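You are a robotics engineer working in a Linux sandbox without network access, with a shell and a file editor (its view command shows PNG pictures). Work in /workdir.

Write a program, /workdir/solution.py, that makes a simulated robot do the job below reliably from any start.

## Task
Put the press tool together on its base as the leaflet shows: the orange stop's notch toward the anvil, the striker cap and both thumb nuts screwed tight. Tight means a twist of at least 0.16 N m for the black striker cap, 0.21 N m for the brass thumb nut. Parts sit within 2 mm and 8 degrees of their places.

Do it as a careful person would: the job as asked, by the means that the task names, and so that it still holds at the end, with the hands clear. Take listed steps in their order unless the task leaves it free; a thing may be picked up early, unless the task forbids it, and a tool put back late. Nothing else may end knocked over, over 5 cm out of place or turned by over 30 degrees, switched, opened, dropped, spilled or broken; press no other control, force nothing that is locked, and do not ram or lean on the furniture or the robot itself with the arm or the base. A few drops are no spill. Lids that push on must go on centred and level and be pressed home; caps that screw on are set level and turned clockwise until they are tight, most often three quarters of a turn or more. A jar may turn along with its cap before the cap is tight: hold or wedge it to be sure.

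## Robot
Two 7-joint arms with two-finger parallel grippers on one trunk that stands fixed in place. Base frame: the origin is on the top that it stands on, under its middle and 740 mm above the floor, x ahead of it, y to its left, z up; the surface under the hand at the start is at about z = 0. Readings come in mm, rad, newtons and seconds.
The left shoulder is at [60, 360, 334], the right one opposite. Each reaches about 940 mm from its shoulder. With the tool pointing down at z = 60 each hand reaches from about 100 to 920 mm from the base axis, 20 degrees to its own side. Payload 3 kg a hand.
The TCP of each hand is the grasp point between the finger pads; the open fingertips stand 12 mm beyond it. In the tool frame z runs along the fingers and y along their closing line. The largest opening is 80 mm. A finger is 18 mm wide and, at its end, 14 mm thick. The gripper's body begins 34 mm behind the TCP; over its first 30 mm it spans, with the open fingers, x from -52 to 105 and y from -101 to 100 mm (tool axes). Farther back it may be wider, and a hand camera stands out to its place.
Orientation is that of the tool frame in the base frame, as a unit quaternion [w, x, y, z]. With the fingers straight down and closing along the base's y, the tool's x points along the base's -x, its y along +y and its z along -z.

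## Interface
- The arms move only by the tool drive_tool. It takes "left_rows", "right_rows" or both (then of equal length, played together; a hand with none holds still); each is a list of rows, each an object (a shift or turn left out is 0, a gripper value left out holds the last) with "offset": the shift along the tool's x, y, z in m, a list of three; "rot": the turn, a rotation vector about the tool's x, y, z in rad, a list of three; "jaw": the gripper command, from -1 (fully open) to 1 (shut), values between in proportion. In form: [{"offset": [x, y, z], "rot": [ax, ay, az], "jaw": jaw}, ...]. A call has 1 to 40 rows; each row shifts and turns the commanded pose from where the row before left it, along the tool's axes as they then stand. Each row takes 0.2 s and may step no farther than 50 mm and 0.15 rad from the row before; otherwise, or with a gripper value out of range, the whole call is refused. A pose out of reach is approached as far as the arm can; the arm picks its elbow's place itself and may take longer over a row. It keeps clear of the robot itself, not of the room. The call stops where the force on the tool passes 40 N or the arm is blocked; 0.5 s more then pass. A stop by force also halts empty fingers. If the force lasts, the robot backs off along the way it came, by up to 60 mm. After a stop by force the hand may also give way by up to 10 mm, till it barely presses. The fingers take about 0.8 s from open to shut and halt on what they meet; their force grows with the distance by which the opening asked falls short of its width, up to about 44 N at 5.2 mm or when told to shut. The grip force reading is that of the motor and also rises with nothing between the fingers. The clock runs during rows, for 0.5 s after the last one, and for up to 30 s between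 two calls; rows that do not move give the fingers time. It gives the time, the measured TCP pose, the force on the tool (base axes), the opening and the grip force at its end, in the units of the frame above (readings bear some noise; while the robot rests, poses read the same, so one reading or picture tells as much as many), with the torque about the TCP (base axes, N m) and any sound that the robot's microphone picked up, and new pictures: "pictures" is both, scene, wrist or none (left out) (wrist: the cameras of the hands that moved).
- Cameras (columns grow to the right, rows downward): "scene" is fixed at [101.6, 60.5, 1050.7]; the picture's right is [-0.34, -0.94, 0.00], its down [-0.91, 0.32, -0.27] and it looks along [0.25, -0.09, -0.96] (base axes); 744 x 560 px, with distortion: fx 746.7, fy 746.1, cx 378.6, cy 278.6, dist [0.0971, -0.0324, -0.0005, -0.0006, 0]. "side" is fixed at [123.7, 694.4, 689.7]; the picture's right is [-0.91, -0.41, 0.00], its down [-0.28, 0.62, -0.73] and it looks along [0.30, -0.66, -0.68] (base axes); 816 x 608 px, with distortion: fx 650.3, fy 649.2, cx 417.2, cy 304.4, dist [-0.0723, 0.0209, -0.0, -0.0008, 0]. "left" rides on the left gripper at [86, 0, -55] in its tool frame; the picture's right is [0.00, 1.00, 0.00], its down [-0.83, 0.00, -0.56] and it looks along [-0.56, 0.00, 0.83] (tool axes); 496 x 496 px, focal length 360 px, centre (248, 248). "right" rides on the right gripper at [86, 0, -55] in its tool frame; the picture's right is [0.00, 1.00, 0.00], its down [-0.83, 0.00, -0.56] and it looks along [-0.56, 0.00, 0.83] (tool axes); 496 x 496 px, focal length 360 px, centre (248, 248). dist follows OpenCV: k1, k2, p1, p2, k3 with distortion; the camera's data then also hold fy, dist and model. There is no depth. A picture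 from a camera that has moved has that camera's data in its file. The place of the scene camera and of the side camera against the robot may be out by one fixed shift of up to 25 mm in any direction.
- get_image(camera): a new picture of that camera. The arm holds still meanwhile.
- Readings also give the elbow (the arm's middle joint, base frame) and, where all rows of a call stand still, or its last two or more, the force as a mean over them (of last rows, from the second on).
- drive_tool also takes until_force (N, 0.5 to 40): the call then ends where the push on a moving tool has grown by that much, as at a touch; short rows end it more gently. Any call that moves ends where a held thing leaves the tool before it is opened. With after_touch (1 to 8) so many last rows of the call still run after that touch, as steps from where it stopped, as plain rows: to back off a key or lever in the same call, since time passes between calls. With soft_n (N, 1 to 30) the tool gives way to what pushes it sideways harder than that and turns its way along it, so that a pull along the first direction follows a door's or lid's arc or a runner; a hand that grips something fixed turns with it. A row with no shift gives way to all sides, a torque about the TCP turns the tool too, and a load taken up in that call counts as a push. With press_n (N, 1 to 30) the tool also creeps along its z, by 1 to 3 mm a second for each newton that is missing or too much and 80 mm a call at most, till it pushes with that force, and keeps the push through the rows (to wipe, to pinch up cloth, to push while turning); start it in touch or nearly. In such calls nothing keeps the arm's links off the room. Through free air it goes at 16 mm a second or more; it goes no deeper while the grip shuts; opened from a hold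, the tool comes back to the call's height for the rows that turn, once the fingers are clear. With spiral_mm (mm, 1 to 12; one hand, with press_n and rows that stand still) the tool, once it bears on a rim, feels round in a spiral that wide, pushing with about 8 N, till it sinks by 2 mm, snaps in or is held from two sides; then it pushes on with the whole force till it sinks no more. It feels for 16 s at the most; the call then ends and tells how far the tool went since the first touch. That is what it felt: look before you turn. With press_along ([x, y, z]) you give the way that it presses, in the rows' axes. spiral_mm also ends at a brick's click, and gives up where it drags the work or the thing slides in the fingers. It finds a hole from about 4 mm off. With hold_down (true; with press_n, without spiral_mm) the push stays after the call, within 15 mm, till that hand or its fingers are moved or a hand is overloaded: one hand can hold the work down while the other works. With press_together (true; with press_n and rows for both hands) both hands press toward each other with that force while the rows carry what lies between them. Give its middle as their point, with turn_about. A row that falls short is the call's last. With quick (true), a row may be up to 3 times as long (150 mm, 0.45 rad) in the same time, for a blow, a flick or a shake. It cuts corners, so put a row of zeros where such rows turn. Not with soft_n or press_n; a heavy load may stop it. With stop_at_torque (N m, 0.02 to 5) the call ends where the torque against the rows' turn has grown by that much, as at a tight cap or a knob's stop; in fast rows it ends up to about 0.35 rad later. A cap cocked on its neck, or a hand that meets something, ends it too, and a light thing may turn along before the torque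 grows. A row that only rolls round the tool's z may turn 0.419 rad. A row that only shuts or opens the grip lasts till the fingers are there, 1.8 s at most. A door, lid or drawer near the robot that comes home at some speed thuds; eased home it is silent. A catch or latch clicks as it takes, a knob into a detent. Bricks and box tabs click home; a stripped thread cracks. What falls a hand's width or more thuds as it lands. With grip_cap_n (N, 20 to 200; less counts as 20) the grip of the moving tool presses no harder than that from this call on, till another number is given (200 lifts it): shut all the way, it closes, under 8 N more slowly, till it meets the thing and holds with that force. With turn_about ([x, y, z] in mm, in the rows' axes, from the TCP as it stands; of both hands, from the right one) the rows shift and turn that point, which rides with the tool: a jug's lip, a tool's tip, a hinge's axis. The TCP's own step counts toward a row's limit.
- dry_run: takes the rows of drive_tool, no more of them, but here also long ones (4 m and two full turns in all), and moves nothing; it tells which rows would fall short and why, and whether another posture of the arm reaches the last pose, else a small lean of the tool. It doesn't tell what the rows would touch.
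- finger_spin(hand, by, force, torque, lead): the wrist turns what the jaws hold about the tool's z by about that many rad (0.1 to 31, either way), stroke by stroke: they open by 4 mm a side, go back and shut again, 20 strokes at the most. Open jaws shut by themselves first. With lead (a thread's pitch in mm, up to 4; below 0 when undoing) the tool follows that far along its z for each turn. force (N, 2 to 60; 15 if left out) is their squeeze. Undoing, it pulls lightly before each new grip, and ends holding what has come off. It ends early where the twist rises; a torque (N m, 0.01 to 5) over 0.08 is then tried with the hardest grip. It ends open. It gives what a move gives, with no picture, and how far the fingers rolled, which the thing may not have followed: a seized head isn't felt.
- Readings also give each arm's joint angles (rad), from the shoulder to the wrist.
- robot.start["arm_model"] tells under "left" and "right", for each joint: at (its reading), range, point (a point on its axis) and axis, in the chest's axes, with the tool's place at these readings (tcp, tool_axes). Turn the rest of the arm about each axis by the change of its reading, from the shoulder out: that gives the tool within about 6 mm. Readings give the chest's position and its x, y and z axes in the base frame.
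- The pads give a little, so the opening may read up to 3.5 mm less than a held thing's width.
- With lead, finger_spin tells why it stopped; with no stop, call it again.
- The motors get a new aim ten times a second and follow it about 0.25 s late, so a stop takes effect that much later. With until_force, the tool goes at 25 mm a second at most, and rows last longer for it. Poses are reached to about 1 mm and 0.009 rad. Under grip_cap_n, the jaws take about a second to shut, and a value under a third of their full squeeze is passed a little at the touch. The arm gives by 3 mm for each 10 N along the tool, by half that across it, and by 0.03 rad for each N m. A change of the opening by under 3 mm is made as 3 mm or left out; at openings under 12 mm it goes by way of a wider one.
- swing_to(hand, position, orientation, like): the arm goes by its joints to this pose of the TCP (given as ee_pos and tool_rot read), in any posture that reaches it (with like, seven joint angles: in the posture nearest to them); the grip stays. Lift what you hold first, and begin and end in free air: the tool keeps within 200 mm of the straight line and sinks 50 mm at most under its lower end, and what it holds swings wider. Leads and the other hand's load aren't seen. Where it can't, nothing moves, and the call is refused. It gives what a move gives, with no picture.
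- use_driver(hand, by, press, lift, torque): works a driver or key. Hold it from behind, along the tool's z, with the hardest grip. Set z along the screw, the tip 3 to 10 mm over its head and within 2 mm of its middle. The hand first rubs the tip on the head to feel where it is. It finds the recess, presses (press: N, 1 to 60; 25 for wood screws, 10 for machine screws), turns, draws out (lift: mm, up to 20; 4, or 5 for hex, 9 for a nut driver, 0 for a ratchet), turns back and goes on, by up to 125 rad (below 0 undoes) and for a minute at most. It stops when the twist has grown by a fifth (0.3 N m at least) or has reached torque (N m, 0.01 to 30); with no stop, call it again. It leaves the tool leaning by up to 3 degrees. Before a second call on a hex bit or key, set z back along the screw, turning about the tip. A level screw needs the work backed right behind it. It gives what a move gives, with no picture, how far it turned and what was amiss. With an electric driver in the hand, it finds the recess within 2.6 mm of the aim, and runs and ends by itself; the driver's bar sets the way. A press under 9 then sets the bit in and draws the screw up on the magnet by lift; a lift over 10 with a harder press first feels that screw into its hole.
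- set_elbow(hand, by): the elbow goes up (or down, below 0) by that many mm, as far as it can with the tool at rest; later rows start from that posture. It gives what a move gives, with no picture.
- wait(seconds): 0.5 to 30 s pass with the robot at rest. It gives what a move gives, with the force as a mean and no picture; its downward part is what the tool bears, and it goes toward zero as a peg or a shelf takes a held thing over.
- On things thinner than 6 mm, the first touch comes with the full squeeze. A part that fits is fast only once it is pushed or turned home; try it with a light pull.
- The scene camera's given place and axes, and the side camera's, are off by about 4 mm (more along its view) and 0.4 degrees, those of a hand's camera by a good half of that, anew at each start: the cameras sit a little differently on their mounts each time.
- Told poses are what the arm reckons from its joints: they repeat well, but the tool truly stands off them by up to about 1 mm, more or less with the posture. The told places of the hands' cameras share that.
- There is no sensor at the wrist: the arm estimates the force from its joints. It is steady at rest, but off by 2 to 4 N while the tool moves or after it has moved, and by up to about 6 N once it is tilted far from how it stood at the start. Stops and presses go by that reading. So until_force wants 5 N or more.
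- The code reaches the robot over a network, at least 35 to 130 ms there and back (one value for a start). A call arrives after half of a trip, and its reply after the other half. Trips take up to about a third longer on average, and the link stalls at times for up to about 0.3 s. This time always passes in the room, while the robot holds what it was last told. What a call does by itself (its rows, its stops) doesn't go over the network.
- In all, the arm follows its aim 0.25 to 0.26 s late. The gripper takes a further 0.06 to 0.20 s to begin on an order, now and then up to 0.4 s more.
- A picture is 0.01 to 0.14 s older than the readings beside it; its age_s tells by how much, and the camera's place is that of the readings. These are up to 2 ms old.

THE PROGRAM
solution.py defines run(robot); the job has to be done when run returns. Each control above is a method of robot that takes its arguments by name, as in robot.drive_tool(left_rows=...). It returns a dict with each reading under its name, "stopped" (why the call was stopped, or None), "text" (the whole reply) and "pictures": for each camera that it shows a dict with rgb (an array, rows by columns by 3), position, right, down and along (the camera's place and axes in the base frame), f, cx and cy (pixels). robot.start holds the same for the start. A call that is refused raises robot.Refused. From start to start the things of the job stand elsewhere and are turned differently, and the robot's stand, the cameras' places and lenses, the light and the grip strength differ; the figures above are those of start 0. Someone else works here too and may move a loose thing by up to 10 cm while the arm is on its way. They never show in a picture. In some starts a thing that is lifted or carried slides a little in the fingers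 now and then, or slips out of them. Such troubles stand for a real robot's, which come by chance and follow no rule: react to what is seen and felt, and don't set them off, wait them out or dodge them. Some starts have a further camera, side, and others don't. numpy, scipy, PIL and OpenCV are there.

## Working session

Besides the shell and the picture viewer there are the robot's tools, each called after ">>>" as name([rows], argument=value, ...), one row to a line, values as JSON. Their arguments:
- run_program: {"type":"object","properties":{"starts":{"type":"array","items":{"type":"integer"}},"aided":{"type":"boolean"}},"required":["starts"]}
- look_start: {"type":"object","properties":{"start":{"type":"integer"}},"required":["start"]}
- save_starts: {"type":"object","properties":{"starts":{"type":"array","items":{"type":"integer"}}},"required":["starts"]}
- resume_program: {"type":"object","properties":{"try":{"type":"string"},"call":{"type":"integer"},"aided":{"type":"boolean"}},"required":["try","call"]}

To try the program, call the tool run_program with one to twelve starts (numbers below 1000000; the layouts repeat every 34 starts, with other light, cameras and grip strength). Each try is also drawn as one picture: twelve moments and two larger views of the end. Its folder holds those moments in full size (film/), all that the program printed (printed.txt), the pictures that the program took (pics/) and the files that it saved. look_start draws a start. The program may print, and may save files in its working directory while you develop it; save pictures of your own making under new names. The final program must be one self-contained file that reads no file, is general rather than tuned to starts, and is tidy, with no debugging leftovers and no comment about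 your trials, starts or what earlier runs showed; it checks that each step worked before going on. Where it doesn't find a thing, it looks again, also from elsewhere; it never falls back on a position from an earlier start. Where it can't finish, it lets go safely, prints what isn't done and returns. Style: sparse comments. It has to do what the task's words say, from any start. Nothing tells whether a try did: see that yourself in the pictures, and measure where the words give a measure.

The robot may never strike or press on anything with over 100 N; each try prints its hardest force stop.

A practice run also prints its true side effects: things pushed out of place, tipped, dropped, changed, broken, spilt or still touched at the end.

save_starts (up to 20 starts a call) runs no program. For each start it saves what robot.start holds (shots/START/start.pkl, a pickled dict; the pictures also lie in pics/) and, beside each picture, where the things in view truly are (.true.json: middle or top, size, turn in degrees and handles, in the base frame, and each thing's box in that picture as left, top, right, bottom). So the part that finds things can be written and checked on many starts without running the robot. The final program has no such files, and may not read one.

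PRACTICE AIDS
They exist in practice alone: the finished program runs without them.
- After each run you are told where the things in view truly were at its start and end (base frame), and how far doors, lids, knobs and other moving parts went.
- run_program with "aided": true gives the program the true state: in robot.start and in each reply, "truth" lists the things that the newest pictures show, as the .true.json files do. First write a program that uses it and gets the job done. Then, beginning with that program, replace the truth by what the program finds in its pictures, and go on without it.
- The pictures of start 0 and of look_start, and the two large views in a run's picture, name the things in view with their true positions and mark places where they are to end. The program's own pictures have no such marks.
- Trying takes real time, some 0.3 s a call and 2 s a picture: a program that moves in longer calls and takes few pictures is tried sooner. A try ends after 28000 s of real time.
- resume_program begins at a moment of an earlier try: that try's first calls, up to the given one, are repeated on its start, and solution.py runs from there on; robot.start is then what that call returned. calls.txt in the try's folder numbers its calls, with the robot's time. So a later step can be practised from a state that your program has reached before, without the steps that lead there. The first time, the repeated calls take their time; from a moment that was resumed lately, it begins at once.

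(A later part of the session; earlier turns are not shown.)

```bash
cd /workdir; cat src/70_job.py
```

```text
# ---------------------------------------------------------------- the job

THREAD_LEAD = 1.5 / (2 * np.pi)
FAILURES = (Trouble, Hopeless, ValueError)


class Job:
    """Brings the parts to their seats one by one, looking before and after each move."""

    def __init__(self, rig):
        self.rig, self.room = rig, rig.room
        self.seats = leaflet_seats()
        self.setbacks = collections.Counter()
        self.trail, self.mistaken = [], []

    # ---- knowing where things are

    @property
    def base(self):
        return self.room.of("base")[0]

    def seated(self):
        return [seat.part for seat in self.seats if seat.part]

    def loose(self, *kinds):
        return [t for t in self.room.things if t.kind in kinds and t not in self.seated()]

    def unaccounted(self):
        wanted = collections.Counter(kind for group in STOCK for kind in group)
        wanted.subtract(t.kind for t in self.room.things + [hand.load for hand in self.rig.hands] if t)
        return +wanted

    def missing(self):
        return set(self.unaccounted()) - {"rack"}

    def view(self, picture, thing):
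        """A picture in which all else near the thing only hides it."""
        near = [t for t in self.room.things if t is not thing and t.kind != "clutter" and t.distance(thing.middle) < 220]
        return picture.without(*near)

    def gone(self, pictures):
        """The loose things that the pictures fail to show where they were."""
        things = self.loose("block", *GRIPS)
        shares = [tint_shares(t.kind, t.pose, [self.view(p, t) for p in pictures if p.overlooks(t.middle)]) for t in things]
        return [t for t, (tinted, _, views) in zip(things, shares) if views > 0.6 and tinted < 0.2]

    def forget(self, *things):
        self.room.things = [t for t in self.room.things if t not in things]

    def take_stock(self):
        pictures = survey(self.rig)
        for leaflet in leaflets(self.room, pictures):
            self.room.things += [Thing("leaflet", leaflet.pose, 12.0), leaflet_stand(leaflet)]
        inventory(self.room, pictures, self.unaccounted())
        self.room.things += clutter(self.room, pictures)
        for plate in self.loose(*PLATES):
            self.inspect(plate)
        for shift in (0, 110, -110):
            if self.missing():
                self.search(sweep(self.rig, shift) if shift else pictures)
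        if not self.room.of("base"):
            raise Trouble("the base was not found")
        self.base.doubt = 1.0

    def inspect(self, part):
        """Looks at a part from several sides, as one view hardly tells how it lies; forgets it if it isn't there."""
        turns = (0, 2.1, -2.1) if part.kind in FALLS else (1.57, -1.57)
        pictures = [p for turn in turns for p in self.rig.look_at(part.middle, 290, part.pose.yaw + turn)]
        views = [self.view(p, part) for p in pictures]
        if not views and not part.lie:
            return
        if part.kind in FALLS:
            others, middle = [t for t in self.room.things if t is not part], part.middle[:2]
            tries = [t for p in pictures[:2] for t in fallen_sightings(part.kind, p, middle - 45, middle + 45, self.room, others)[:6]]
            seen = max((Sighting(part.kind, t.pose, views, 3.0) for t in [part] + tries if views), key=lambda t: t.merit, default=None)
        else:
            seen = plate_sighting(part.kind, part.pose, views, 8.0)
        if seen and seen.score > 0.3:
            part.pose, part.doubt = seen.pose, 2.0
        elif part.kind in FALLS or seen.score < 0.2:
            self.forget(part)
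            self.mistaken.append(part)

    def search(self, pictures):
        """Looks for what is missing, also where only clutter was made out, and checks each find from close by."""
        for _ in range(4):
            boxes, mistakes = self.room.of("clutter"), len(self.mistaken)
            self.forget(*boxes, *self.gone(pictures))
            known, views = list(self.room.things), [p.without(*self.mistaken) for p in pictures]
            inventory(self.room, views, self.unaccounted())
            self.room.things += [box for box in boxes if all(box.distance(t.middle) > 0 for t in self.loose(*GRIPS))]
            known += self.room.of("dowel")
            for kind in sorted(self.missing() & set(FALLS)) if self.trail else ():
                self.room.things += self.fallen(kind, views)[:1]
            for part in self.loose(*GRIPS):
                if part not in known:
                    self.inspect(part)
            if len(self.mistaken) == mistakes:
                break

    def fallen(self, kind, pictures):
        """Sightings of a dropped part in the pictures, the best first."""
        spot = self.trail[0]
        areas = [(p, *shown_area(self.room, [p])) for p in pictures]
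        areas += [(p, spot[:2] - 45, spot[:2] + 45) for p in pictures if p.overlooks(spot * (1, 1, 0))]
        tries = [t for area in areas for t in fallen_sightings(kind, *area, self.room, self.room.things)]
        return sorted((t for t in tries if t.score > 0.25), key=lambda t: -t.merit)

    def find_near(self, spot):
        """Looks for what is missing round the spot where it was last."""
        for distance, bearing in ((330, None), (400, 2.1), (400, -2.1)):
            self.search(self.rig.look_at(spot * (1, 1, 0), distance, bearing))
            if not self.missing():
                break

    def find_base(self, picture):
        """Refits the base, and with it all that is seated; False if it isn't where it was."""
        seen = Sighting("base", self.base.pose, [self.view(picture, self.base)], 5.0, on_table(self.base.shape, self.base.pose, 3.0))
        if seen.fit.share > 0.45:
            self.move_base(seen.pose)
        return seen.fit.share > 0.45

    def move_base(self, pose):
        for part in self.seated():
            part.pose = pose @ self.base.pose.inverse() @ part.pose
        self.base.pose, self.base.doubt = pose, 1.0

    def relocate_base(self):
        mine = [self.base] + self.seated()
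        for bearing in (None, 2.1, -2.1):
            pictures = [p.without(*(t for t in self.room.things if t not in mine))
                        for p in self.rig.look_at(self.base.pose.pos, 420, bearing)]
            tries = []
            for guess in candidates("base", pictures, self.base.pose.pos[:2] - 130, self.base.pose.pos[:2] + 130, 3):
                for pose in (guess, guess @ flat_pose(0, 0, 0, np.pi)):
                    stack = [Thing(seat.kind, pose @ seat.pose) for seat in self.seats if seat.part]
                    tries += [Sighting("base", pose, [p.without(*stack)], 12.0) for p in pictures]
            best = max(tries, key=lambda t: t.score, default=None)
            if best and best.score > 0.4:
                return self.move_base(best.pose)
        raise Trouble("the base was not found again")

    def find_part(self, picture, part, closely=False):
        """Refits a loose part; False if it isn't there."""
        pictures = [self.view(picture, part)]
        if closely:
            free = freedoms(2 * np.eye(3), 0.03 * np.eye(3)) if part.slant > 0.02 else None
            seen = Sighting(part.kind, part.pose, pictures, 2.5, free)
        elif part.kind in PLATES:
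            seen = plate_sighting(part.kind, part.pose, pictures, 8.0)
        else:
            seen = Sighting(part.kind, part.pose, pictures, 4.0 if part.kind == "dowel" else 7.0)
        outlined = seen.fit.share > 0.55 and seen.cover > 0.5
        there = outlined or seen.score > (0.15 if part.lie else 0.25)
        if there:
            part.pose, part.doubt = seen.pose, 1.0
        return there

    def find_load(self, hand, picture):
        """Refits the held part. A plate that has tipped, or isn't made out, is to be put down and gripped anew."""
        self.check_hold(hand)
        load, seen = hand.load, held_sighting(hand.load, picture)
        if seen.fit.share > 0.45:
            load.pose = picture.tool.inverse() @ seen.pose
        unsure = seen.fit.share <= 0.45 and self.setbacks[load.kind, "regripped"] < 2
        if load.kind in PLATES and (unsure or load.ideal.pose.apart(load.pose)[1] > 0.12):
            self.setbacks.update([(load.kind, "regripped"), (hand, load.grip)])
            self.setbacks[load] = 2
            raise Trouble(f"the {load.kind} has tipped in the fingers")

    def height_over_seat(self, pictures, seat, expected):
        """How far over its seat the part is seen, trying the expected height first; None if it isn't seen."""
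        pictures = [self.view(p, seat.part) for p in pictures]
        home = self.base.pose @ seat.pose
        free = freedoms(np.diag([0.7, 0.7, 2.0]), [] if seat.part.shape.round else 0.02 * np.eye(3))
        tries = [Sighting(seat.kind, home.moved(middle * UP), pictures, spread, free, [UP])
                 for middle, spread in ((expected, 2.0), (seat.depth / 2, seat.depth / 2 + 3))]
        best = tries[1] if tries[1].fit.share > tries[0].fit.share + 0.1 else tries[0]
        return (best.pose.pos - home.pos)[2] if best.fit.share > 0.35 and best.tinted > 0.3 else None

    # ---- picking and setting down

    def holder(self):
        return next((hand for hand in self.rig.hands if hand.load), None)

    def check_hold(self, hand):
        if not hand.holds(hand.load.width):
            raise Trouble(f"the {hand.load.kind} is not in the fingers")

    def best_pick(self, part, grips, onward, first=False):
        """The cheapest leg and grip for a part after which `onward(hand, load)` finds a leg too."""
        best, limit = None, np.inf
        options = [(grip.cost + 2.5 * self.setbacks[hand, grip], hand, grip) for grip in grips for hand in self.rig.hands]
        for cost, hand, grip in sorted(options, key=lambda o: o[0] + np.linalg.norm(o[1].arm.shoulder - part.pose.pos) / 1e4):
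            pick = cost + 2.5 < limit and plan_pick(self.rig, hand, part, grip, limit - cost - 1)
            later = pick and onward(hand, Load(part.kind, grip.tool.inverse(), grip))
            if later and cost + pick.cost + later.cost < limit:
                best, limit = (pick, grip, later), 0 if first else cost + pick.cost + later.cost
        return best

    def direct_pick(self, part, seat):
        return self.best_pick(part, grips_for(part), lambda hand, load: plan_place(self.rig, hand, load, self.base, seat, [part]))

    def rest_leg(self, hand, load, skip=()):
        """A leg to a free spot from which the part can go on to its seat."""
        seat = next(seat for seat in self.seats if seat.kind == load.kind and not seat.part)
        spare = None
        for spot in itertools.islice(free_spots(self.room, load.shape.radius, self.base.pose.pos, skip), 8):
            leg = plan_rest(self.rig, hand, load, spot, skip)
            if leg:
                spare, things = spare or leg, self.room.things
                self.forget(*skip)
                onward = self.direct_pick(Thing(load.kind, leg.part), seat)
                self.room.things = things
                if onward:
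                    return leg
        return spare

    def pick(self, part, leg, grip, later):
        """Takes a part up, unless a look shows that the plan no longer fits."""
        hand, planned = leg.hand, part.pose
        self.setbacks[hand, grip] += 1
        hand.set_jaws(leg.gap)
        self.rig.go(hand, leg.q, [later.q])
        picture = hand.picture()
        there = self.find_part(picture, part)
        shifted = [] if self.setbacks[part.kind, "shifted"] > 1 else self.gone([picture])
        if there and not shifted and np.all(np.less(planned.apart(part.pose), (7, 0.1))):
            poses = [part.pose @ planned.inverse() @ pose for pose in leg.poses]
            hand.must_move(*poses[:-1])
            stopped = hand.move(poses[-1], until_force=12)
            there = self.find_part(hand.picture(), part, closely=True)
            if there and not stopped:
                self.grasp(hand, part, grip, part.pose @ planned.inverse() @ leg.part)
            if hand.move(*poses[-2::-1]) and hand.load and hand.pose.pos[2] < poses[-1].pos[2] + 3:
                self.write_off(self.release(hand, leg.gap))
                raise Trouble(f"the {part.kind} did not come up")
            if stopped:
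                raise Trouble(f"the fingers did not get round the {part.kind}: {stopped}")
        self.setbacks[hand, grip] -= 1
        if hand.load:
            self.check_hold(hand)
        elif shifted or not there:
            self.setbacks[part.kind, "shifted"] += 1
            self.setbacks[hand, grip] += 0.3
            self.forget(part, *shifted)
            self.find_near(part.pose.pos)

    def grasp(self, hand, part, grip, pose):
        hand.settle(pose @ grip.tool)
        held = grip.tool.inverse()
        off = hand.pose.inverse()(pose.pos) - held.pos
        hand.set_jaws(0)
        hand.load = Load(part.kind, held.moved(off * (1, 0, 1)), grip)
        self.forget(part)
        self.trail = self.trail[:bool(self.missing())] + [pose.pos]

    def write_off(self, part):
        """Notes that a find can't be taken up; from the second time on it counts as a fixture."""
        self.setbacks[part.kind, "stuck"] += 1
        if self.setbacks[part.kind, "stuck"] > 1:
            part.kind = "fixture"

    def release(self, hand, gap):
        part = Thing(hand.load.kind, hand.pose @ hand.load.pose, 1.0)
        hand.set_jaws(gap)
        hand.load = None
        self.room.things.append(part)
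        return part

    def put_down(self, hand):
        load = hand.load
        leg = self.rest_leg(hand, load) or self.rest_leg(hand, load.ideal)
        if not leg:
            raise Trouble(f"there is no place to put the {load.kind} down")
        self.rig.go(hand, leg.q)
        self.trail.append(leg.part.pos)
        hand.must_move(*leg.poses[:-1])
        self.check_hold(hand)
        hand.move(leg.poses[-1], leg.poses[-1].moved(-(2 + load.grip.lift) * UP), until_force=7)
        part = self.release(hand, leg.gap)
        part.pose = leg.part
        hand.move(*leg.poses[-2::-1])
        self.inspect(part)

    def set_aside(self, part):
        """Moves a part to a free spot; False if no hand can take it."""
        grips = grips_for(part) + (ASKEW_GRIPS if part.kind == "plate" and part.slant > 0.1 else [])
        plan = self.best_pick(part, grips, lambda hand, load: self.rest_leg(hand, load, [part]), first=True)
        if plan:
            self.pick(part, *plan)
            if self.holder():
                self.put_down(self.holder())
        return bool(plan)

    def fetch(self, seat):
        """Takes up a part for the seat, or does what brings that nearer."""
        parts = sorted(self.loose(seat.kind), key=lambda t: np.linalg.norm(t.pose.pos - self.base.pose(seat.pose.pos)))
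        if not parts:
            self.find_lost(seat.kind)
            if not self.loose(seat.kind):
                raise Hopeless(f"the {seat.kind} was not found")
            return
        for part in parts:
            ring = part.pose(part.shape.corners * (0.7, 0.7, 1))
            above = np.concatenate([ring + height * UP for height in (4, 12, 20)])
            cover = [t for t in self.loose(*PLATES) if t is not part and t.distance(above).min() < -t.doubt]
            if cover and self.set_aside(cover[0]):
                return
            plan = self.direct_pick(part, seat)
            if plan:
                return self.pick(part, *plan)
        neighbours = [t for t in self.loose(*GRIPS) if t not in parts and t.distance(parts[0].middle) < 110]
        if not any(map(self.set_aside, parts + sorted(neighbours, key=lambda t: t.distance(parts[0].middle)))):
            if parts[0].lie:
                self.write_off(parts[0])
            self.forget(*self.loose(seat.kind))
            self.find_near(parts[0].pose.pos)
            raise Trouble(f"no hand can take the {seat.kind}")

    def find_lost(self, kind):
        """Looks for a part along the way that it was last carried, then all over the table."""
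        self.mistaken = []
        for k, spot in enumerate(self.trail[:1] + self.trail[:3]):
            if kind in self.missing():
                self.search(self.rig.look_at(spot * (1, 1, 0), 400, 2.4 * k if k else None))
        for shift in (0, 110):
            if kind in self.missing():
                self.search(sweep(self.rig, shift))

    # ---- assembling

    def deliver(self, hand, seat):
        """Brings the held part over its seat and lets it in."""
        load, planned = hand.load, self.base.pose
        leg = self.setbacks[load] < 2 and load.kind == seat.kind and not load.grip.askew and plan_place(self.rig, hand, load.as_planned(), self.base, seat)
        if not leg:
            return self.put_down(hand)
        self.setbacks[load] += 1
        self.trail.append(leg.part.pos)
        drop = (leg.poses[-1] @ load.as_planned().pose).pos[2] - leg.part.pos[2]
        self.setbacks[hand, load.grip] += 1
        self.rig.go(hand, leg.q)
        self.setbacks[hand, load.grip] -= 1
        picture = hand.picture()
        self.find_load(hand, picture)
        if not self.find_base(picture.without(Thing(load.kind, picture.tool @ load.pose))):
            return self.relocate_base()
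        tool = self.base.pose @ planned.inverse() @ leg.part @ load.pose.inverse()
        hover, mouth = (tool.moved((seat.depth + height) * UP) for height in (HOVER, 4))
        hand.must_move(hover, mouth)
        aimed = load.pose
        self.find_load(hand, hand.picture())
        if np.any(np.greater(aimed.apart(load.pose), (2.5, 0.06))):
            hand.must_move(hover)
            raise Trouble(f"the {load.kind} slid in the fingers")
        hand.settle(mouth, aimed.pos)
        self.check_hold(hand)
        if not self.insert(hand, tool.moved(drop * UP), to_touch=seat.torque or drop < 0.5):
            hand.move(Pose(hand.aim.pos * (1, 1, 0) + hover.pos[2] * UP, hand.aim.rot))
            raise Trouble(f"the {seat.kind} did not go in")
        self.check_hold(hand)
        seat.part = self.release(hand, leg.gap)
        seat.part.pose = (self.base.pose @ seat.pose).moved(seat.rest * UP)
        hand.move(hand.aim.moved(8 * UP), hover)
        self.confirm(seat, [hand.picture()])

    def insert(self, hand, goal, to_touch):
        """Lowers the load to a tool pose, feeling round for the hole if it catches on the way."""
        for attempt in range(4):
            left = hand.pose.pos[2] - goal.pos[2]
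            hand.shift(-(left + 2.0 * to_touch) * UP, until_force=10)
            self.check_hold(hand)
            if hand.pose.pos[2] - goal.pos[2] < 2.5:
                return True
            before = hand.pose.pos[2]
            hand.drive([{}] * 3, press_n=12, spiral_mm=3, press_along=(-hand.pose.rot[2]).tolist())
            if hand.pose.pos[2] - goal.pos[2] < 2.5:
                return True
            if before - hand.pose.pos[2] < 1.5:
                break
        return False

    def measure(self, seat, pictures, expected, tolerance):
        """How far a part is over its expected height, looking again from elsewhere if it seems off or isn't seen."""
        misses = []
        for turn in (0, -1.2, 1.9):
            if turn or not pictures:
                pictures = self.rig.look_at(seat.part.middle, 250, self.base.pose.yaw + (turn or -1.9))
            if pictures:
                self.find_base(pictures[0])
                height = self.height_over_seat(pictures, seat, expected)
                misses += [] if height is None else [height - expected]
            if misses and abs(misses[-1]) < tolerance:
                break
        return min(misses, key=abs, default=None)

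    def confirm(self, seat, pictures):
        """Checks that a part is on its seat; if not, it counts as loose or as lost."""
        miss = self.measure(seat, pictures, seat.rest, 4.0)
        if miss is None or abs(miss) > 4.0:
            part, seat.part = seat.part, None
            print(f"the {seat.kind} is not on its seat; trying again")
            if miss is None:
                self.forget(part)
                self.find_lost(seat.kind)
            else:
                part.pose = part.pose.moved(miss * UP)

    def tighten(self, seat):
        """Turns a cap or nut clockwise, stroke by stroke, until it bears more than the twist asked for."""
        leg, stroke_angle = plan_turn(self.rig, seat.part)
        hand, planned, width = leg.hand, self.base.pose, GRIPS[seat.kind][0].width
        hand.set_jaws(leg.gap)
        self.rig.go(hand, leg.q)
        if not self.find_base(hand.picture()):
            return self.relocate_base()
        hover, tool, _ = (self.base.pose @ planned.inverse() @ pose for pose in leg.poses)
        hand.must_move(hover, tool.moved(18 * UP))
        hand.must_move(tool, until_force=12)
        hand.settle(tool)
        rise, tight = (seat.part.pose.pos - self.base.pose(seat.pose.pos))[2], False
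        for _ in range(int(60 / stroke_angle)):
            hand.set_jaws(0)
            if not hand.holds(width):
                break
            start = hand.aim
            met = hand.turn(stroke_angle, min(rise, THREAD_LEAD * stroke_angle), stop_at_torque=0.3)
            feed = min(rise, THREAD_LEAD * hand.aim.apart(start)[1])
            rise -= feed
            hand.set_jaws(leg.gap)
            hand.turn_back(start.moved(-feed * UP))
            if met or not feed:
                tight = self.twist_borne(hand, seat.torque + 0.25, min(stroke_angle, 0.85), leg.gap) > seat.torque + 0.08
                if tight:
                    break
                hand.turn_back(start.moved(-feed * UP))
        hand.set_jaws(leg.gap)
        hand.shift((hover.pos - tool.pos)[2] * UP)
        miss = self.measure(seat, [hand.picture()], 0.0, 2.0)
        seat.part.pose = (self.base.pose @ seat.pose).moved(max(miss or 0, 0) * UP)
        seat.tight = tight and (miss or 0) < 2.0
        if not seat.tight:
            if miss is None:
                self.confirm(seat, [])
            raise Trouble(f"the {seat.kind} did not come tight")

    def twist_borne(self, hand, torque, angle, gap):
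        """Grips a screwed part, turns it on by small steps up to a torque, and tells what it bore.

        The torque reading wanders with the wrist's angle, so the measure is its drop as the fingers open.
        """
        hand.turn(0.05, 0)
        idle = hand.read("torque")[2]
        hand.set_jaws(0)
        for _ in range(int(angle / 0.05) - 1):
            hand.turn(0.05, 0)
            if hand.read("torque")[2] - idle > torque:
                loaded = hand.read("torque")[2]
                hand.set_jaws(gap)
                return loaded - hand.read("torque")[2]
        hand.set_jaws(gap)
        return 0.0

    def recover(self, seat):
        """Gets the hands out of a step that went wrong, and looks for what slipped from them."""
        self.rig.call("wait", seconds=1.0)
        for hand in self.rig.hands:
            load, spot = hand.load, hand.pose.pos
            if load and not hand.holds(load.width):
                hand.set_jaws(0)
            for _ in range(2):
                if spot[2] > 150 or not hand.move(Pose(spot + 45 * UP, hand.aim.rot), until_force=20):
                    break
            if load and not hand.holds(load.width) and hand.gap > 5:
                load.width = hand.gap + 1.5
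                self.setbacks[load] = 2
            elif load and not hand.holds(load.width):
                hand.load = None
                hand.set_jaws(OPEN)
                self.trail.insert(0, spot)
                home = (self.base.pose @ seat.pose).moved(seat.rest * UP)
                if load.kind == seat.kind and np.linalg.norm((Pose(spot, hand.pose.rot)(load.pose.pos) - home.pos)[:2]) < 15:
                    seat.part = Thing(load.kind, home)
                    self.room.things.append(seat.part)
                    self.confirm(seat, [])
                else:
                    self.find_lost(load.kind)

    def fill(self, seat):
        """Works at a seat until its part is in place."""
        troubled = False
        for _ in range(24):
            try:
                if troubled:
                    troubled = False
                    self.recover(seat)
                if seat.done:
                    return
                if seat.part:
                    self.tighten(seat)
                elif self.holder():
                    self.deliver(self.holder(), seat)
                else:
                    self.fetch(seat)
            except (Trouble, ValueError) as trouble:
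                print(f"{trouble}; trying again")
                troubled = True
        if not seat.done:
            raise Hopeless(f"the {seat.kind} could not be put in its place")

    def finish(self):
        """Leaves both hands empty and clear of the work."""
        for hand in self.rig.hands:
            with contextlib.suppress(*FAILURES):
                if hand.load:
                    self.put_down(hand)
            if hand.load:
                hand.shift(-hand.pose.pos[2] * UP, until_force=7)
                self.release(hand, OPEN)
                hand.shift(60 * UP)
            with contextlib.suppress(*FAILURES):
                if hand.pose.pos[2] < 400:
                    any(self.rig.swing(hand, q) for q in PARKED)


def run(robot):
    job = Job(Rig(robot))
    try:
        job.take_stock()
        for seat in job.seats:
            job.fill(seat)
    except FAILURES as reason:
        print(f"Giving up: {reason}")
    job.finish()
    undone = [seat.kind for seat in job.seats if not seat.done]
    print("Not done: " + ", ".join(undone) if undone else "The press tool is together.")
```

```bash
cd /workdir; cat src/50_find.py
```

```text
# ---------------------------------------------------------------- finding things

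# Tints rate a colour from 0 to 1; r, b and light are log ratios, all 0 for the table's green.
def green(r, b, light):
    return ramp(np.hypot(r, b), 0.085, 0.045) * ramp(light, -1.1, -0.8)


def steel(r, b, light):
    return ramp(r + b, 0.08, 0.15) * ramp(np.hypot(r - 0.12, b - 0.11), 0.2, 0.12) * ramp(light, -0.75, -0.5)


def brass(r, b, light):
    return ramp(-b - 1.3 * r + 0.5 * np.maximum(light, 0), 0.0, 0.15) * ramp(-b, 0.08, 0.2) * ramp(r, 0.58, 0.46)


def orange(r, b, light):
    return ramp(r + 0.5 * np.maximum(light, 0), 0.45, 0.55) * ramp(b / np.maximum(r, 0.1), -0.45, -0.7)


def red(r, b, light):
    return ramp(r, 0.5, 0.8) * ramp(b / np.maximum(r, 0.1), -0.5, -0.3)


def blue(r, b, light):
    return ramp(b - r, 0.15, 0.35)


def black(r, b, light):
    dark = np.maximum(ramp(light, -0.7, -0.95), ramp(light, -0.2, -0.45) * ramp(b, 0.06, 0.1))
    return dark * ramp(np.hypot(r - 0.05, b - 0.1), 0.3, 0.2)


def wood(r, b, light):
    return ramp(np.hypot(r - 0.35, b + 0.19), 0.22, 0.13)


def paper(r, b, light):
    return (1 - green(r, b, light)) * ramp(light, -0.8, -0.5)


class Look:
    """How a kind of thing shows from above: its tint, the part that bears it and the height of that."""

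    def __init__(self, tint, level, face=None, foot=0.0):
        self.tint, self.level, self.face, self.foot = tint, level, face, foot

    def unlike_surroundings(self, *colour):
        return np.maximum(self.tint(*colour), 0.4 * (1 - green(*colour)))


LOOKS = {
    "leaflet": Look(paper, 0, Shape([Solid(210, 55, 0, -1, 0, y=55)])),
    "base": Look(steel, 24, Shape([Solid(85, 52, 6, 22, 24)])),
    "plate": Look(red, 13, foot=8), "stripper": Look(steel, 8, foot=14), "stop": Look(orange, 11),
    "rack": Look(wood, 7), "block": Look(wood, 19), "anvil": Look(brass, 15), "nut": Look(brass, 13),
    "cap": Look(black, 15), "collar": Look(black, 18), "spring": Look(blue, 22),
    "punch": Look(steel, 67, Shape([drum(9.9, 66, 67)])), "dowel": Look(steel, 34, Shape([drum(3.9, 33, 34)])),
}
PLATES = ("plate", "stripper")
SLABS = PLATES + ("base", "block", "rack")
FALLEN_LOOKS = {"punch": Look(steel, 9, Shape([Solid(33, 7, 2, 0, 9)])), "dowel": Look(steel, 4, Shape([Solid(17, 4, 2, 0, 4)]))}


class Patch:
    """A level rectangle of square cells on which pictures are laid; rows run along y."""

    def __init__(self, low, high, step):
        self.low, self.step = np.array(low[:2], float), step
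        self.size = tuple(int(n) + 1 for n in (np.array(high[:2]) - self.low) / step)
        self.x, self.y = (self.low[i] + step * np.arange(self.size[i]) for i in (0, 1))

    def lay(self, picture, image, z):
        scale = image.shape[1] / picture.size[0]
        lens = np.diag([picture.focal * scale] * 2 + [1.0])
        lens[:2, 2] = (picture.centre + 0.5) * scale - 0.5
        cells = np.c_[self.step * np.eye(3)[:, :2], np.r_[self.low, z] - picture.place.pos]
        return cv2.warpPerspective(image.astype(np.float32), lens @ picture.place.rot.T @ cells, self.size,
                                   flags=cv2.INTER_LINEAR | cv2.WARP_INVERSE_MAP)

    def fuse(self, pictures, tints, z):
        """Whether any picture shows each cell, and the means of tints over those that do."""
        sums = np.zeros((1 + len(tints),) + self.size[::-1], np.float32)
        for picture in pictures:
            rows, columns = np.nonzero(self.lay(picture, picture.open, z) > 0.9)
            away = (self.x[columns] - picture.place.pos[0]) ** 2 + (self.y[rows] - picture.place.pos[1]) ** 2
            share = (1e5 / (away + picture.place.pos[2] ** 2)) ** 2
            colour = self.lay(picture, picture.colours, z)[rows, columns].T
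            sums[:, rows, columns] += [share] + [share * tint(*colour) for tint in tints]
        seen = sums[0] > 0.01
        return seen, *(seen * sums[1:] / np.maximum(sums[0], 0.01))


def candidates(kind, pictures, low, high, count, look=None):
    """Poses within a rectangle where the kind's tint fills its outline and ends there, best first."""
    look = look or LOOKS[kind]
    face = look.face or SHAPES[kind]
    step = max(face.radius / (25 if kind == "rack" else 14), min(face.solids[0].half[1] / 4, 3.0))
    margin = face.radius + 5 * step
    patch = Patch(np.subtract(low, margin), np.add(high, margin), step)
    _, like, unlike = patch.fuse(pictures, [look.tint, look.unlike_surroundings], look.foot + look.level)
    line = np.arange(-int(margin / step), int(margin / step) + 1) * step
    cells = np.dstack(np.meshgrid(line, line) + (np.full((len(line),) * 2, look.level - 0.5),))
    yaws = [0.0] if face.round else -np.pi / 2 + np.arange(-5, 6) * 0.07 if kind == "leaflet" else np.arange(0, np.pi, 0.105)
    size = [fft.next_fast_len(n, real=True) for n in like.shape]
    spectra = fft.rfft2(np.float32([like, -unlike]), size)
    scores = []
    for yaw in yaws:
        away = face.distance(cells @ rot_z(yaw))[::-1, ::-1]
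        kernels = np.float32([mask / mask.sum() for mask in (away < 0, (away > step) & (away < 3.5 * step))])
        score = fft.irfft2((spectra * fft.rfft2(kernels, size)).sum(0), size)
        scores.append(np.roll(score, -(len(line) // 2), (0, 1))[:like.shape[0], :like.shape[1]])
    best, which = np.max(scores, 0), np.argmax(scores, 0)
    best *= (patch.x > low[0]) & (patch.x < high[0]) & (patch.y[:, None] > low[1]) & (patch.y[:, None] < high[1])
    found, least = [], max(0.08, 0.25 * best.max())
    while len(found) < count and best.max() > least:
        row, column = np.unravel_index(best.argmax(), best.shape)
        found.append(flat_pose(patch.x[column], patch.y[row], look.foot, yaws[which[row, column]]))
        best[np.hypot(patch.x - patch.x[column], patch.y[:, None] - patch.y[row]) < max(0.8 * face.radius, 24)] = 0
    return found


def tint_shares(kind, pose, pictures):
    """How much of the kind's tint lies within its outline, how little of it looks like bare table
    round it, and how many whole views of it that rests on."""
    look, shape = LOOKS[kind], SHAPES[kind]
    face = look.face if look.face and pose.tilt < 0.7 else shape
    inverse, size = pose.inverse(), np.hypot(face.radius, face.height / 2) + 8
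    within, around, views = [[]], [[]], 0.0
    for picture in pictures:
        eye = picture.place.pos
        points = pose(np.mean([s.centre for s in face.solids], 0)) + grid(size, size / 16, picture.place.rot.T[:2])
        shown = picture.shows(points + 0.3 * size * unit(eye - points))
        if shown.any():
            inner, close, near = (face.hides(inverse(2 * points - eye), inverse(eye), grow) for grow in (-0.4, 2, 8))
            colour = sample(picture.colours, picture.project(points))
            within.append(look.tint(*colour[inner & shown].T))
            around.append(look.unlike_surroundings(*colour[near & ~close & shown].T))
            views += (inner & shown).sum() / max(inner.sum(), 1)
    return *(values.sum() / max(len(values), 1) for values in map(np.concatenate, (within, around))), views


class Sighting(Thing):
    """A thing fitted to pictures from a guess of its pose, with a score from 0 to 1.

    The guess is first slid by up to `spread` along the given axes, level ones if there are none.
    """

    def __init__(self, kind, guess, pictures, spread=8.0, free=None, axes=np.eye(3)[:2], pivot=None):
        shape = SHAPES[kind]
        views = sorted(((len(p.edges_of(shape, guess)[0]) / np.linalg.norm(p.place.pos - guess.pos) ** 2, p)
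                        for p in pictures), key=lambda view: -view[0])
        pictures = [p for worth, p in views[:3] if worth >= 0.1 * views[0][0]]
        fine = max(pictures[0].mm_per_pixel(guess(shape.height * UP)), 0.2)
        guess = slide(shape, guess, pictures, grid(spread, max(1.5 * fine, spread / 12 * (len(axes) > 1)), axes))
        reaches = (np.clip(spread / fine, 8, 16), 8) * int(shows_yaw(shape, guess)) + (5, 3, 2.5)
        self.fit = Fit(shape, guess, pictures, on_table(shape, guess) if free is None else free, reaches, pivot)
        super().__init__(kind, self.fit.pose, 1.0 + 1.5 * fine)
        self.cover = self.fit.count / max(len(shape.edges(self.pose.inverse()(pictures[0].place.pos))[0]), 1)
        self.tinted, self.crowded, _ = tint_shares(kind, self.pose, pictures)
        self.score = self.fit.share * ramp(self.tinted - 0.7 * self.crowded, 0, 0.5) * ramp(self.cover, 0, 0.6)
        self.merit = self.score * (self.fit.share * self.fit.count) ** 0.5 * (0.9 if self.lie else 1)


def plate_sighting(kind, guess, pictures, spread):
    """The best fit of a plate that lies level on the rack or the table, or else aslant with an edge on the table."""
    slab = SHAPES[kind].solids[0]
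    top, foot = guess(slab.z1 * UP), slab.outline(8.0)[0]
    sight = min((p.place.pos - top for p in pictures), key=np.linalg.norm)

    def laid(rot, z):
        pose = Pose(top - rot @ (slab.z1 * UP), rot)
        return pose.moved((z - pose(foot)[:, 2].min()) * sight / sight[2])

    tries = [Sighting(kind, laid(rot_z(guess.yaw), z), pictures, spread) for z in (RACK_TOP, 0)]
    for roll, pitch in itertools.product((-0.3, 0, 0.3), (-0.13, 0, 0.13)) if max(t.score for t in tries) < 0.8 else ():
        start = laid(rot_z(guess.yaw) @ rot_y(pitch) @ rot_x(roll), 0 if roll or pitch else 6)
        slant = Sighting(kind, start, pictures, spread, freedoms(15 * np.eye(3), 0.3 * np.eye(3)))
        lowest = slant.pose(foot)[:, 2].min()
        slant.pose = slant.pose.moved(max(-lowest, 0) * sight / sight[2])
        slant.score *= (0.9 if kind == "plate" else 0.8) * (0.8 + 0.2 * ramp(abs(lowest), 8, 3))
        tries.append(slant)
    return max(tries, key=lambda t: t.score)


def held_sighting(load, picture):
    """The best fit of a part in the fingers, which can only have slid or pivoted between the pads."""
    across, closing, along = picture.tool.rot.T
    pivot, slim = load.pose.inverse().pos, load.shape.round

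    def fitted(guess, give):
        free = freedoms([give * across, 0.4 * closing, 4 * along], [0.05 * closing])
        return Sighting(load.kind, guess, [picture], 0.0, free, pivot=pivot)

    seen = fitted(picture.tool @ load.pose, 0.7)
    if seen.fit.share < (0.85 if load.kind in PLATES else 0.45):
        shifts = grid(11, 0.5, [np.cross(closing, UP) * (0.25 if slim else 3), UP])
        guesses = (slide(load.shape, picture.tool @ Pose(rot=rot_y(turn)) @ load.pose, [picture], shifts)
                   for turn in np.arange(-5, 6) * 0.14)
        tries = [fitted(guess, 0.7 if slim else 2.0) for guess in guesses]
        moved = max(tries, key=lambda t: t.fit.share * ramp(t.tinted, 0, 0.5) * (t.fit.count > 0.5 * seen.fit.count))
        if moved.fit.share > seen.fit.share + 0.15 and moved.fit.count > 0.5 * seen.fit.count:
            return moved
    return seen


def best_sighting(kind, guess, pictures):
    """The best fit near a guess, over the ways in which the kind may lie there."""
    if kind in PLATES:
        return plate_sighting(kind, guess, pictures, 10.0)
    turns = (0, np.pi) if kind in ("base", "stop", "block") else (0,)
    tries = [Sighting(kind, guess @ flat_pose(0, 0, 0, turn), pictures) for turn in turns]
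    if kind == "stop" and max(t.score for t in tries) < 0.6:
        tries += [Sighting(kind, guess @ flat_pose(0, 0, 0, turn + off), pictures, 20.0)
                  for turn in turns for off in (-0.25, 0, 0.25)]
    return max(tries, key=lambda t: t.score)


def any_way_up(kind, point, spread, picture, things):
    """Fits of a part seen toward a point: the best for each lie on each level top along that line of sight."""
    shape, eye = SHAPES[kind], picture.place.pos
    sight = (point - eye) / (point - eye)[2]
    tops = [(t, t.pose(t.shape.solids[0].z1 * UP)[2]) for t in things if t.kind in SLABS]
    tries = []
    for rest in (resting(kind, rot) for rot in LIES[kind]):
        under = eye - sight * (eye - rest(shape.height / 2 * UP))[2]
        spots = [under * (1, 1, 0) + z * sight for z in [0.0] + [z for _, z in tops]]
        for spot in spots[:1] + [spot for spot, (t, _) in zip(spots[1:], tops) if t.distance(spot) < spread - 8]:
            yaws = np.arange(24 if shows_yaw(shape, rest) else 1) * np.pi / 12
            guesses = [slide(shape, flat_pose(*spot, yaw) @ rest, [picture], grid(spread, 1.3)) for yaw in yaws]
            guesses.sort(key=lambda pose: -np.tanh(picture.edge_strength(*picture.edges_of(shape, pose)[1:]) / 0.04).sum())
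            tries += sorted((Sighting(kind, pose, [picture], 2.0) for pose in guesses[:6]), key=lambda t: -t.merit)[:3]
    return tries


def could_lie(part, things):
    """Whether a part is clear of other things and borne by the table or by one of them."""
    foot = np.r_[part.middle[:2], part.pose(part.shape.corners)[:, 2].min()]
    borne = foot[2] < 1 or any(t.distance(foot) < 2 for t in things if t.kind in SLABS)
    return borne and all(t.distance(part.middle) > -2 for t in things if t.kind != "clutter")


def fallen_sightings(kind, picture, low, high, room, things):
    """Fits of a part, lying in any way, wherever a picture shows its tint within a rectangle; best first.

    Polished pins mirror what is round them, so a small rectangle is also searched for their outlines.
    """
    looks = [table[kind] for table in (LOOKS, FALLEN_LOOKS) if kind in table]
    open_view = picture.without(*(t for t in things if t.kind not in SLABS or LOOKS[t.kind].tint is looks[0].tint))
    open_view.open = open_view.open & room.workable(open_view.floor)
    aims = [(pose(look.level * UP), 9.0) for look in looks for pose in candidates(kind, [open_view], low, high, 2, look)]
    if kind in FALLEN_LOOKS and max(high - low) < 100:
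        aims.append((np.r_[(low + high) / 2, 20], 40.0))
    tries = []
    for point, spread in aims:
        near = [t for t in things if t.kind != "clutter" and t.distance(point) < 200]
        tries += any_way_up(kind, point, spread, picture.without(*near), near)
    return sorted((t for t in tries if room.workable(t.middle) and could_lie(t, things)), key=lambda t: -t.merit)


def dowels_in(block, pictures):
    """The dowels that stand in the block, whichever way round it is; the clearest first."""
    tries = [Sighting("dowel", block.pose @ flat_pose(s * x, 0, 6), pictures, 3.0) for x in BLOCK_HOLES for s in (1, -1)]
    return sorted((t for t in tries if t.tinted > 0.3 and t.cover > 0.4 and t.fit.share > 0.35),
                  key=lambda t: -t.tinted * t.fit.share)


STOCK = (("base",), ("plate",), ("stripper",), ("block",), ("rack",), ("stop",),
         ("anvil", "nut", "nut"), ("cap", "collar", "collar"), ("spring", "spring"), ("punch",), ("dowel", "dowel"))


def shown_area(room, pictures):
    """The corners of the rectangle of table that the pictures show."""
    floor = np.concatenate([p.floor[p.open][:, :2] for p in pictures] + [np.zeros((0, 2))])
    return (np.maximum(floor.min(0, initial=1e3), (-50, room.right_wall)),
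            np.minimum(floor.max(0, initial=-1e3), (room.back_wall, 720)))


def belief(room, seen):
    """A sighting's score, less where it lies so far from the base that it may belong to other work."""
    away = min((np.linalg.norm(seen.middle - base.pose.pos) for base in room.of("base")), default=0)
    return seen.score * ramp(away, 1150, 580) * room.workable(seen.middle)


def inventory(room, pictures, wanted):
    """Adds wanted things to the room, large ones first so that they explain what lies behind them."""
    low, high = shown_area(room, pictures)
    pictures = [p.without(*room.things) for p in pictures if (low < high).all()]
    for group in STOCK if pictures else ():
        count = sum(wanted[kind] for kind in set(group))
        seen = [best_sighting(kind, pose, pictures) for kind in set(group) - {"dowel"} if wanted[kind]
                for pose in candidates(kind, pictures, low, high, count + 2)]
        seen = sorted((s for s in seen if belief(room, s) > 0.35), key=lambda s: -belief(room, s))
        if "dowel" in group and count:
            seen = [dowel for block in room.of("block") for dowel in dowels_in(block, pictures)]
        found = []
        for thing in seen:
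            if wanted[thing.kind] and all(np.linalg.norm(thing.middle - t.middle) > 20 for t in found + room.of(thing.kind)):
                wanted[thing.kind] -= 1
                found.append(thing)
        room.things += found
        pictures = [p.without(*found) for p in pictures]


def leaflets(room, pictures):
    """The leaflets that stand along the back of the table, this job's and any other's."""
    found, outlines = [], [copy.copy(p) for p in pictures]
    for picture in outlines:
        by_table = cv2.dilate(cv2.erode(green(*cv2.split(picture.colours)), np.ones((5, 5))), np.ones((13, 13)))
        picture.tensor = picture.tensor * by_table[..., None]
    for guess in candidates("leaflet", pictures, (380, room.right_wall + 170), (room.back_wall - 150, 950), 3):
        leant = (flat_pose(*guess.pos, -np.pi / 2 + turn) @ Pose(rot=rot_x(LEAFLET_LEAN)) for turn in np.arange(-3, 4) * 0.06)
        seen = max((Sighting("leaflet", pose, outlines, 35.0) for pose in leant), key=lambda t: t.fit.share * t.fit.count)
        if seen.fit.share > 0.35 and seen.tinted > 0.8 and all(abs(seen.pose.pos - t.pose.pos)[1] > 380 for t in found):
            found.append(seen)
    return found


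def leaflet_stand(leaflet):
    steps = [Solid(210, 100 - y / 2, 0, 0, (y - 4) * np.tan(LEAFLET_LEAN), y=100 + y / 2) for y in (35, 70, 105, 135)]
    return fixture(steps, flat_pose(*leaflet.pose.pos, leaflet.pose.yaw), 6.0)


def clutter(room, pictures):
    """Boxes round whatever else covers the table; one at the back may be a leaflet, seen in part, and is as tall."""
    patch = Patch((120, room.right_wall + 25), (room.back_wall - 40, 720), 4.0)
    seen, bare = patch.fuse([p.without(*room.things) for p in pictures], [green], 15.0)
    covered = cv2.morphologyEx(np.uint8(seen & (bare < 0.15)), cv2.MORPH_OPEN, np.ones((6, 6)))
    boxes = []
    for middle, size, angle in map(cv2.minAreaRect, cv2.findContours(covered, cv2.RETR_EXTERNAL, cv2.CHAIN_APPROX_SIMPLE)[0]):
        pose = flat_pose(*(patch.low + patch.step * vec(*middle)), 0, np.radians(angle))
        box = Solid(*(patch.step * vec(*size) / 2), 0, 0, 270 if pose.pos[0] > 450 else 45)
        boxes.append(Thing("clutter", pose, 4.0, Shape([box])))
    return boxes


def table_reach(pictures, axis, known):
    """How far beyond what is known the green top reaches, toward the back (axis 0) or the right (axis 1)."""
    patch = Patch(*(((known - 30, -1100), (900, 700)) if axis == 0 else ((0, known - 500), (680, known + 30))), 5.0)
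    seen, value = patch.fuse(pictures, [green], 0.0)
    share = value.sum(axis) / np.maximum(seen.sum(axis), 25)
    places, share = (patch.x, share) if axis == 0 else (patch.y[::-1], share[::-1])
    ends = np.flatnonzero(share < (0.12, 0.3)[axis])
    return places[max(ends[0] - 1, 0)] if len(ends) else places[-1]


def sweep(rig, shift=0.0):
    """Pictures of the whole top from the hand cameras."""
    left, right = rig.hands
    count = int((400 - rig.room.right_wall) / 290)
    pictures = []
    for k, y in enumerate(np.linspace(rig.room.right_wall + 190, 310, count + 1) + shift):
        for x, bearing in ((170, np.pi), (490, 0))[::1 - 2 * (k % 2)]:
            pictures += rig.look_at(vec(x, y, 0), 440, bearing + shift / 200, [left if y > 60 else right])
    return pictures


def survey(rig):
    """Finds where the top ends, keeping high above whatever may stand on it; returns its pictures."""
    room, right = rig.room, rig.hands[1]
    room.right_wall = min(room.right_wall, right.pose.pos[1] - 110)
    for hand in rig.hands:
        hand.picture(rig.robot.start["pictures"][hand.name])
        hand.shift(max(370 - hand.pose.pos[2], 0) * UP, gap=OPEN)
    room.things = [fixture([Solid(200, 1500, 0, 0, 290)], flat_pose(640, 0), 0),
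                   fixture([Solid(500, 1500, 0, 0, 130)], flat_pose(300, 0), 0)]
    pictures = []
    for _ in range(4):
        known = room.right_wall
        pictures += rig.look_at(vec(380, known + 30, 0), 440, -np.pi / 2, [right])
        room.right_wall = min(known, table_reach(pictures, 1, known))
        if room.right_wall > known - 170:
            break
    pictures += sweep(rig)
    room.back_wall = max(room.back_wall, table_reach(pictures, 0, room.back_wall))
    room.things = []
    return pictures
```

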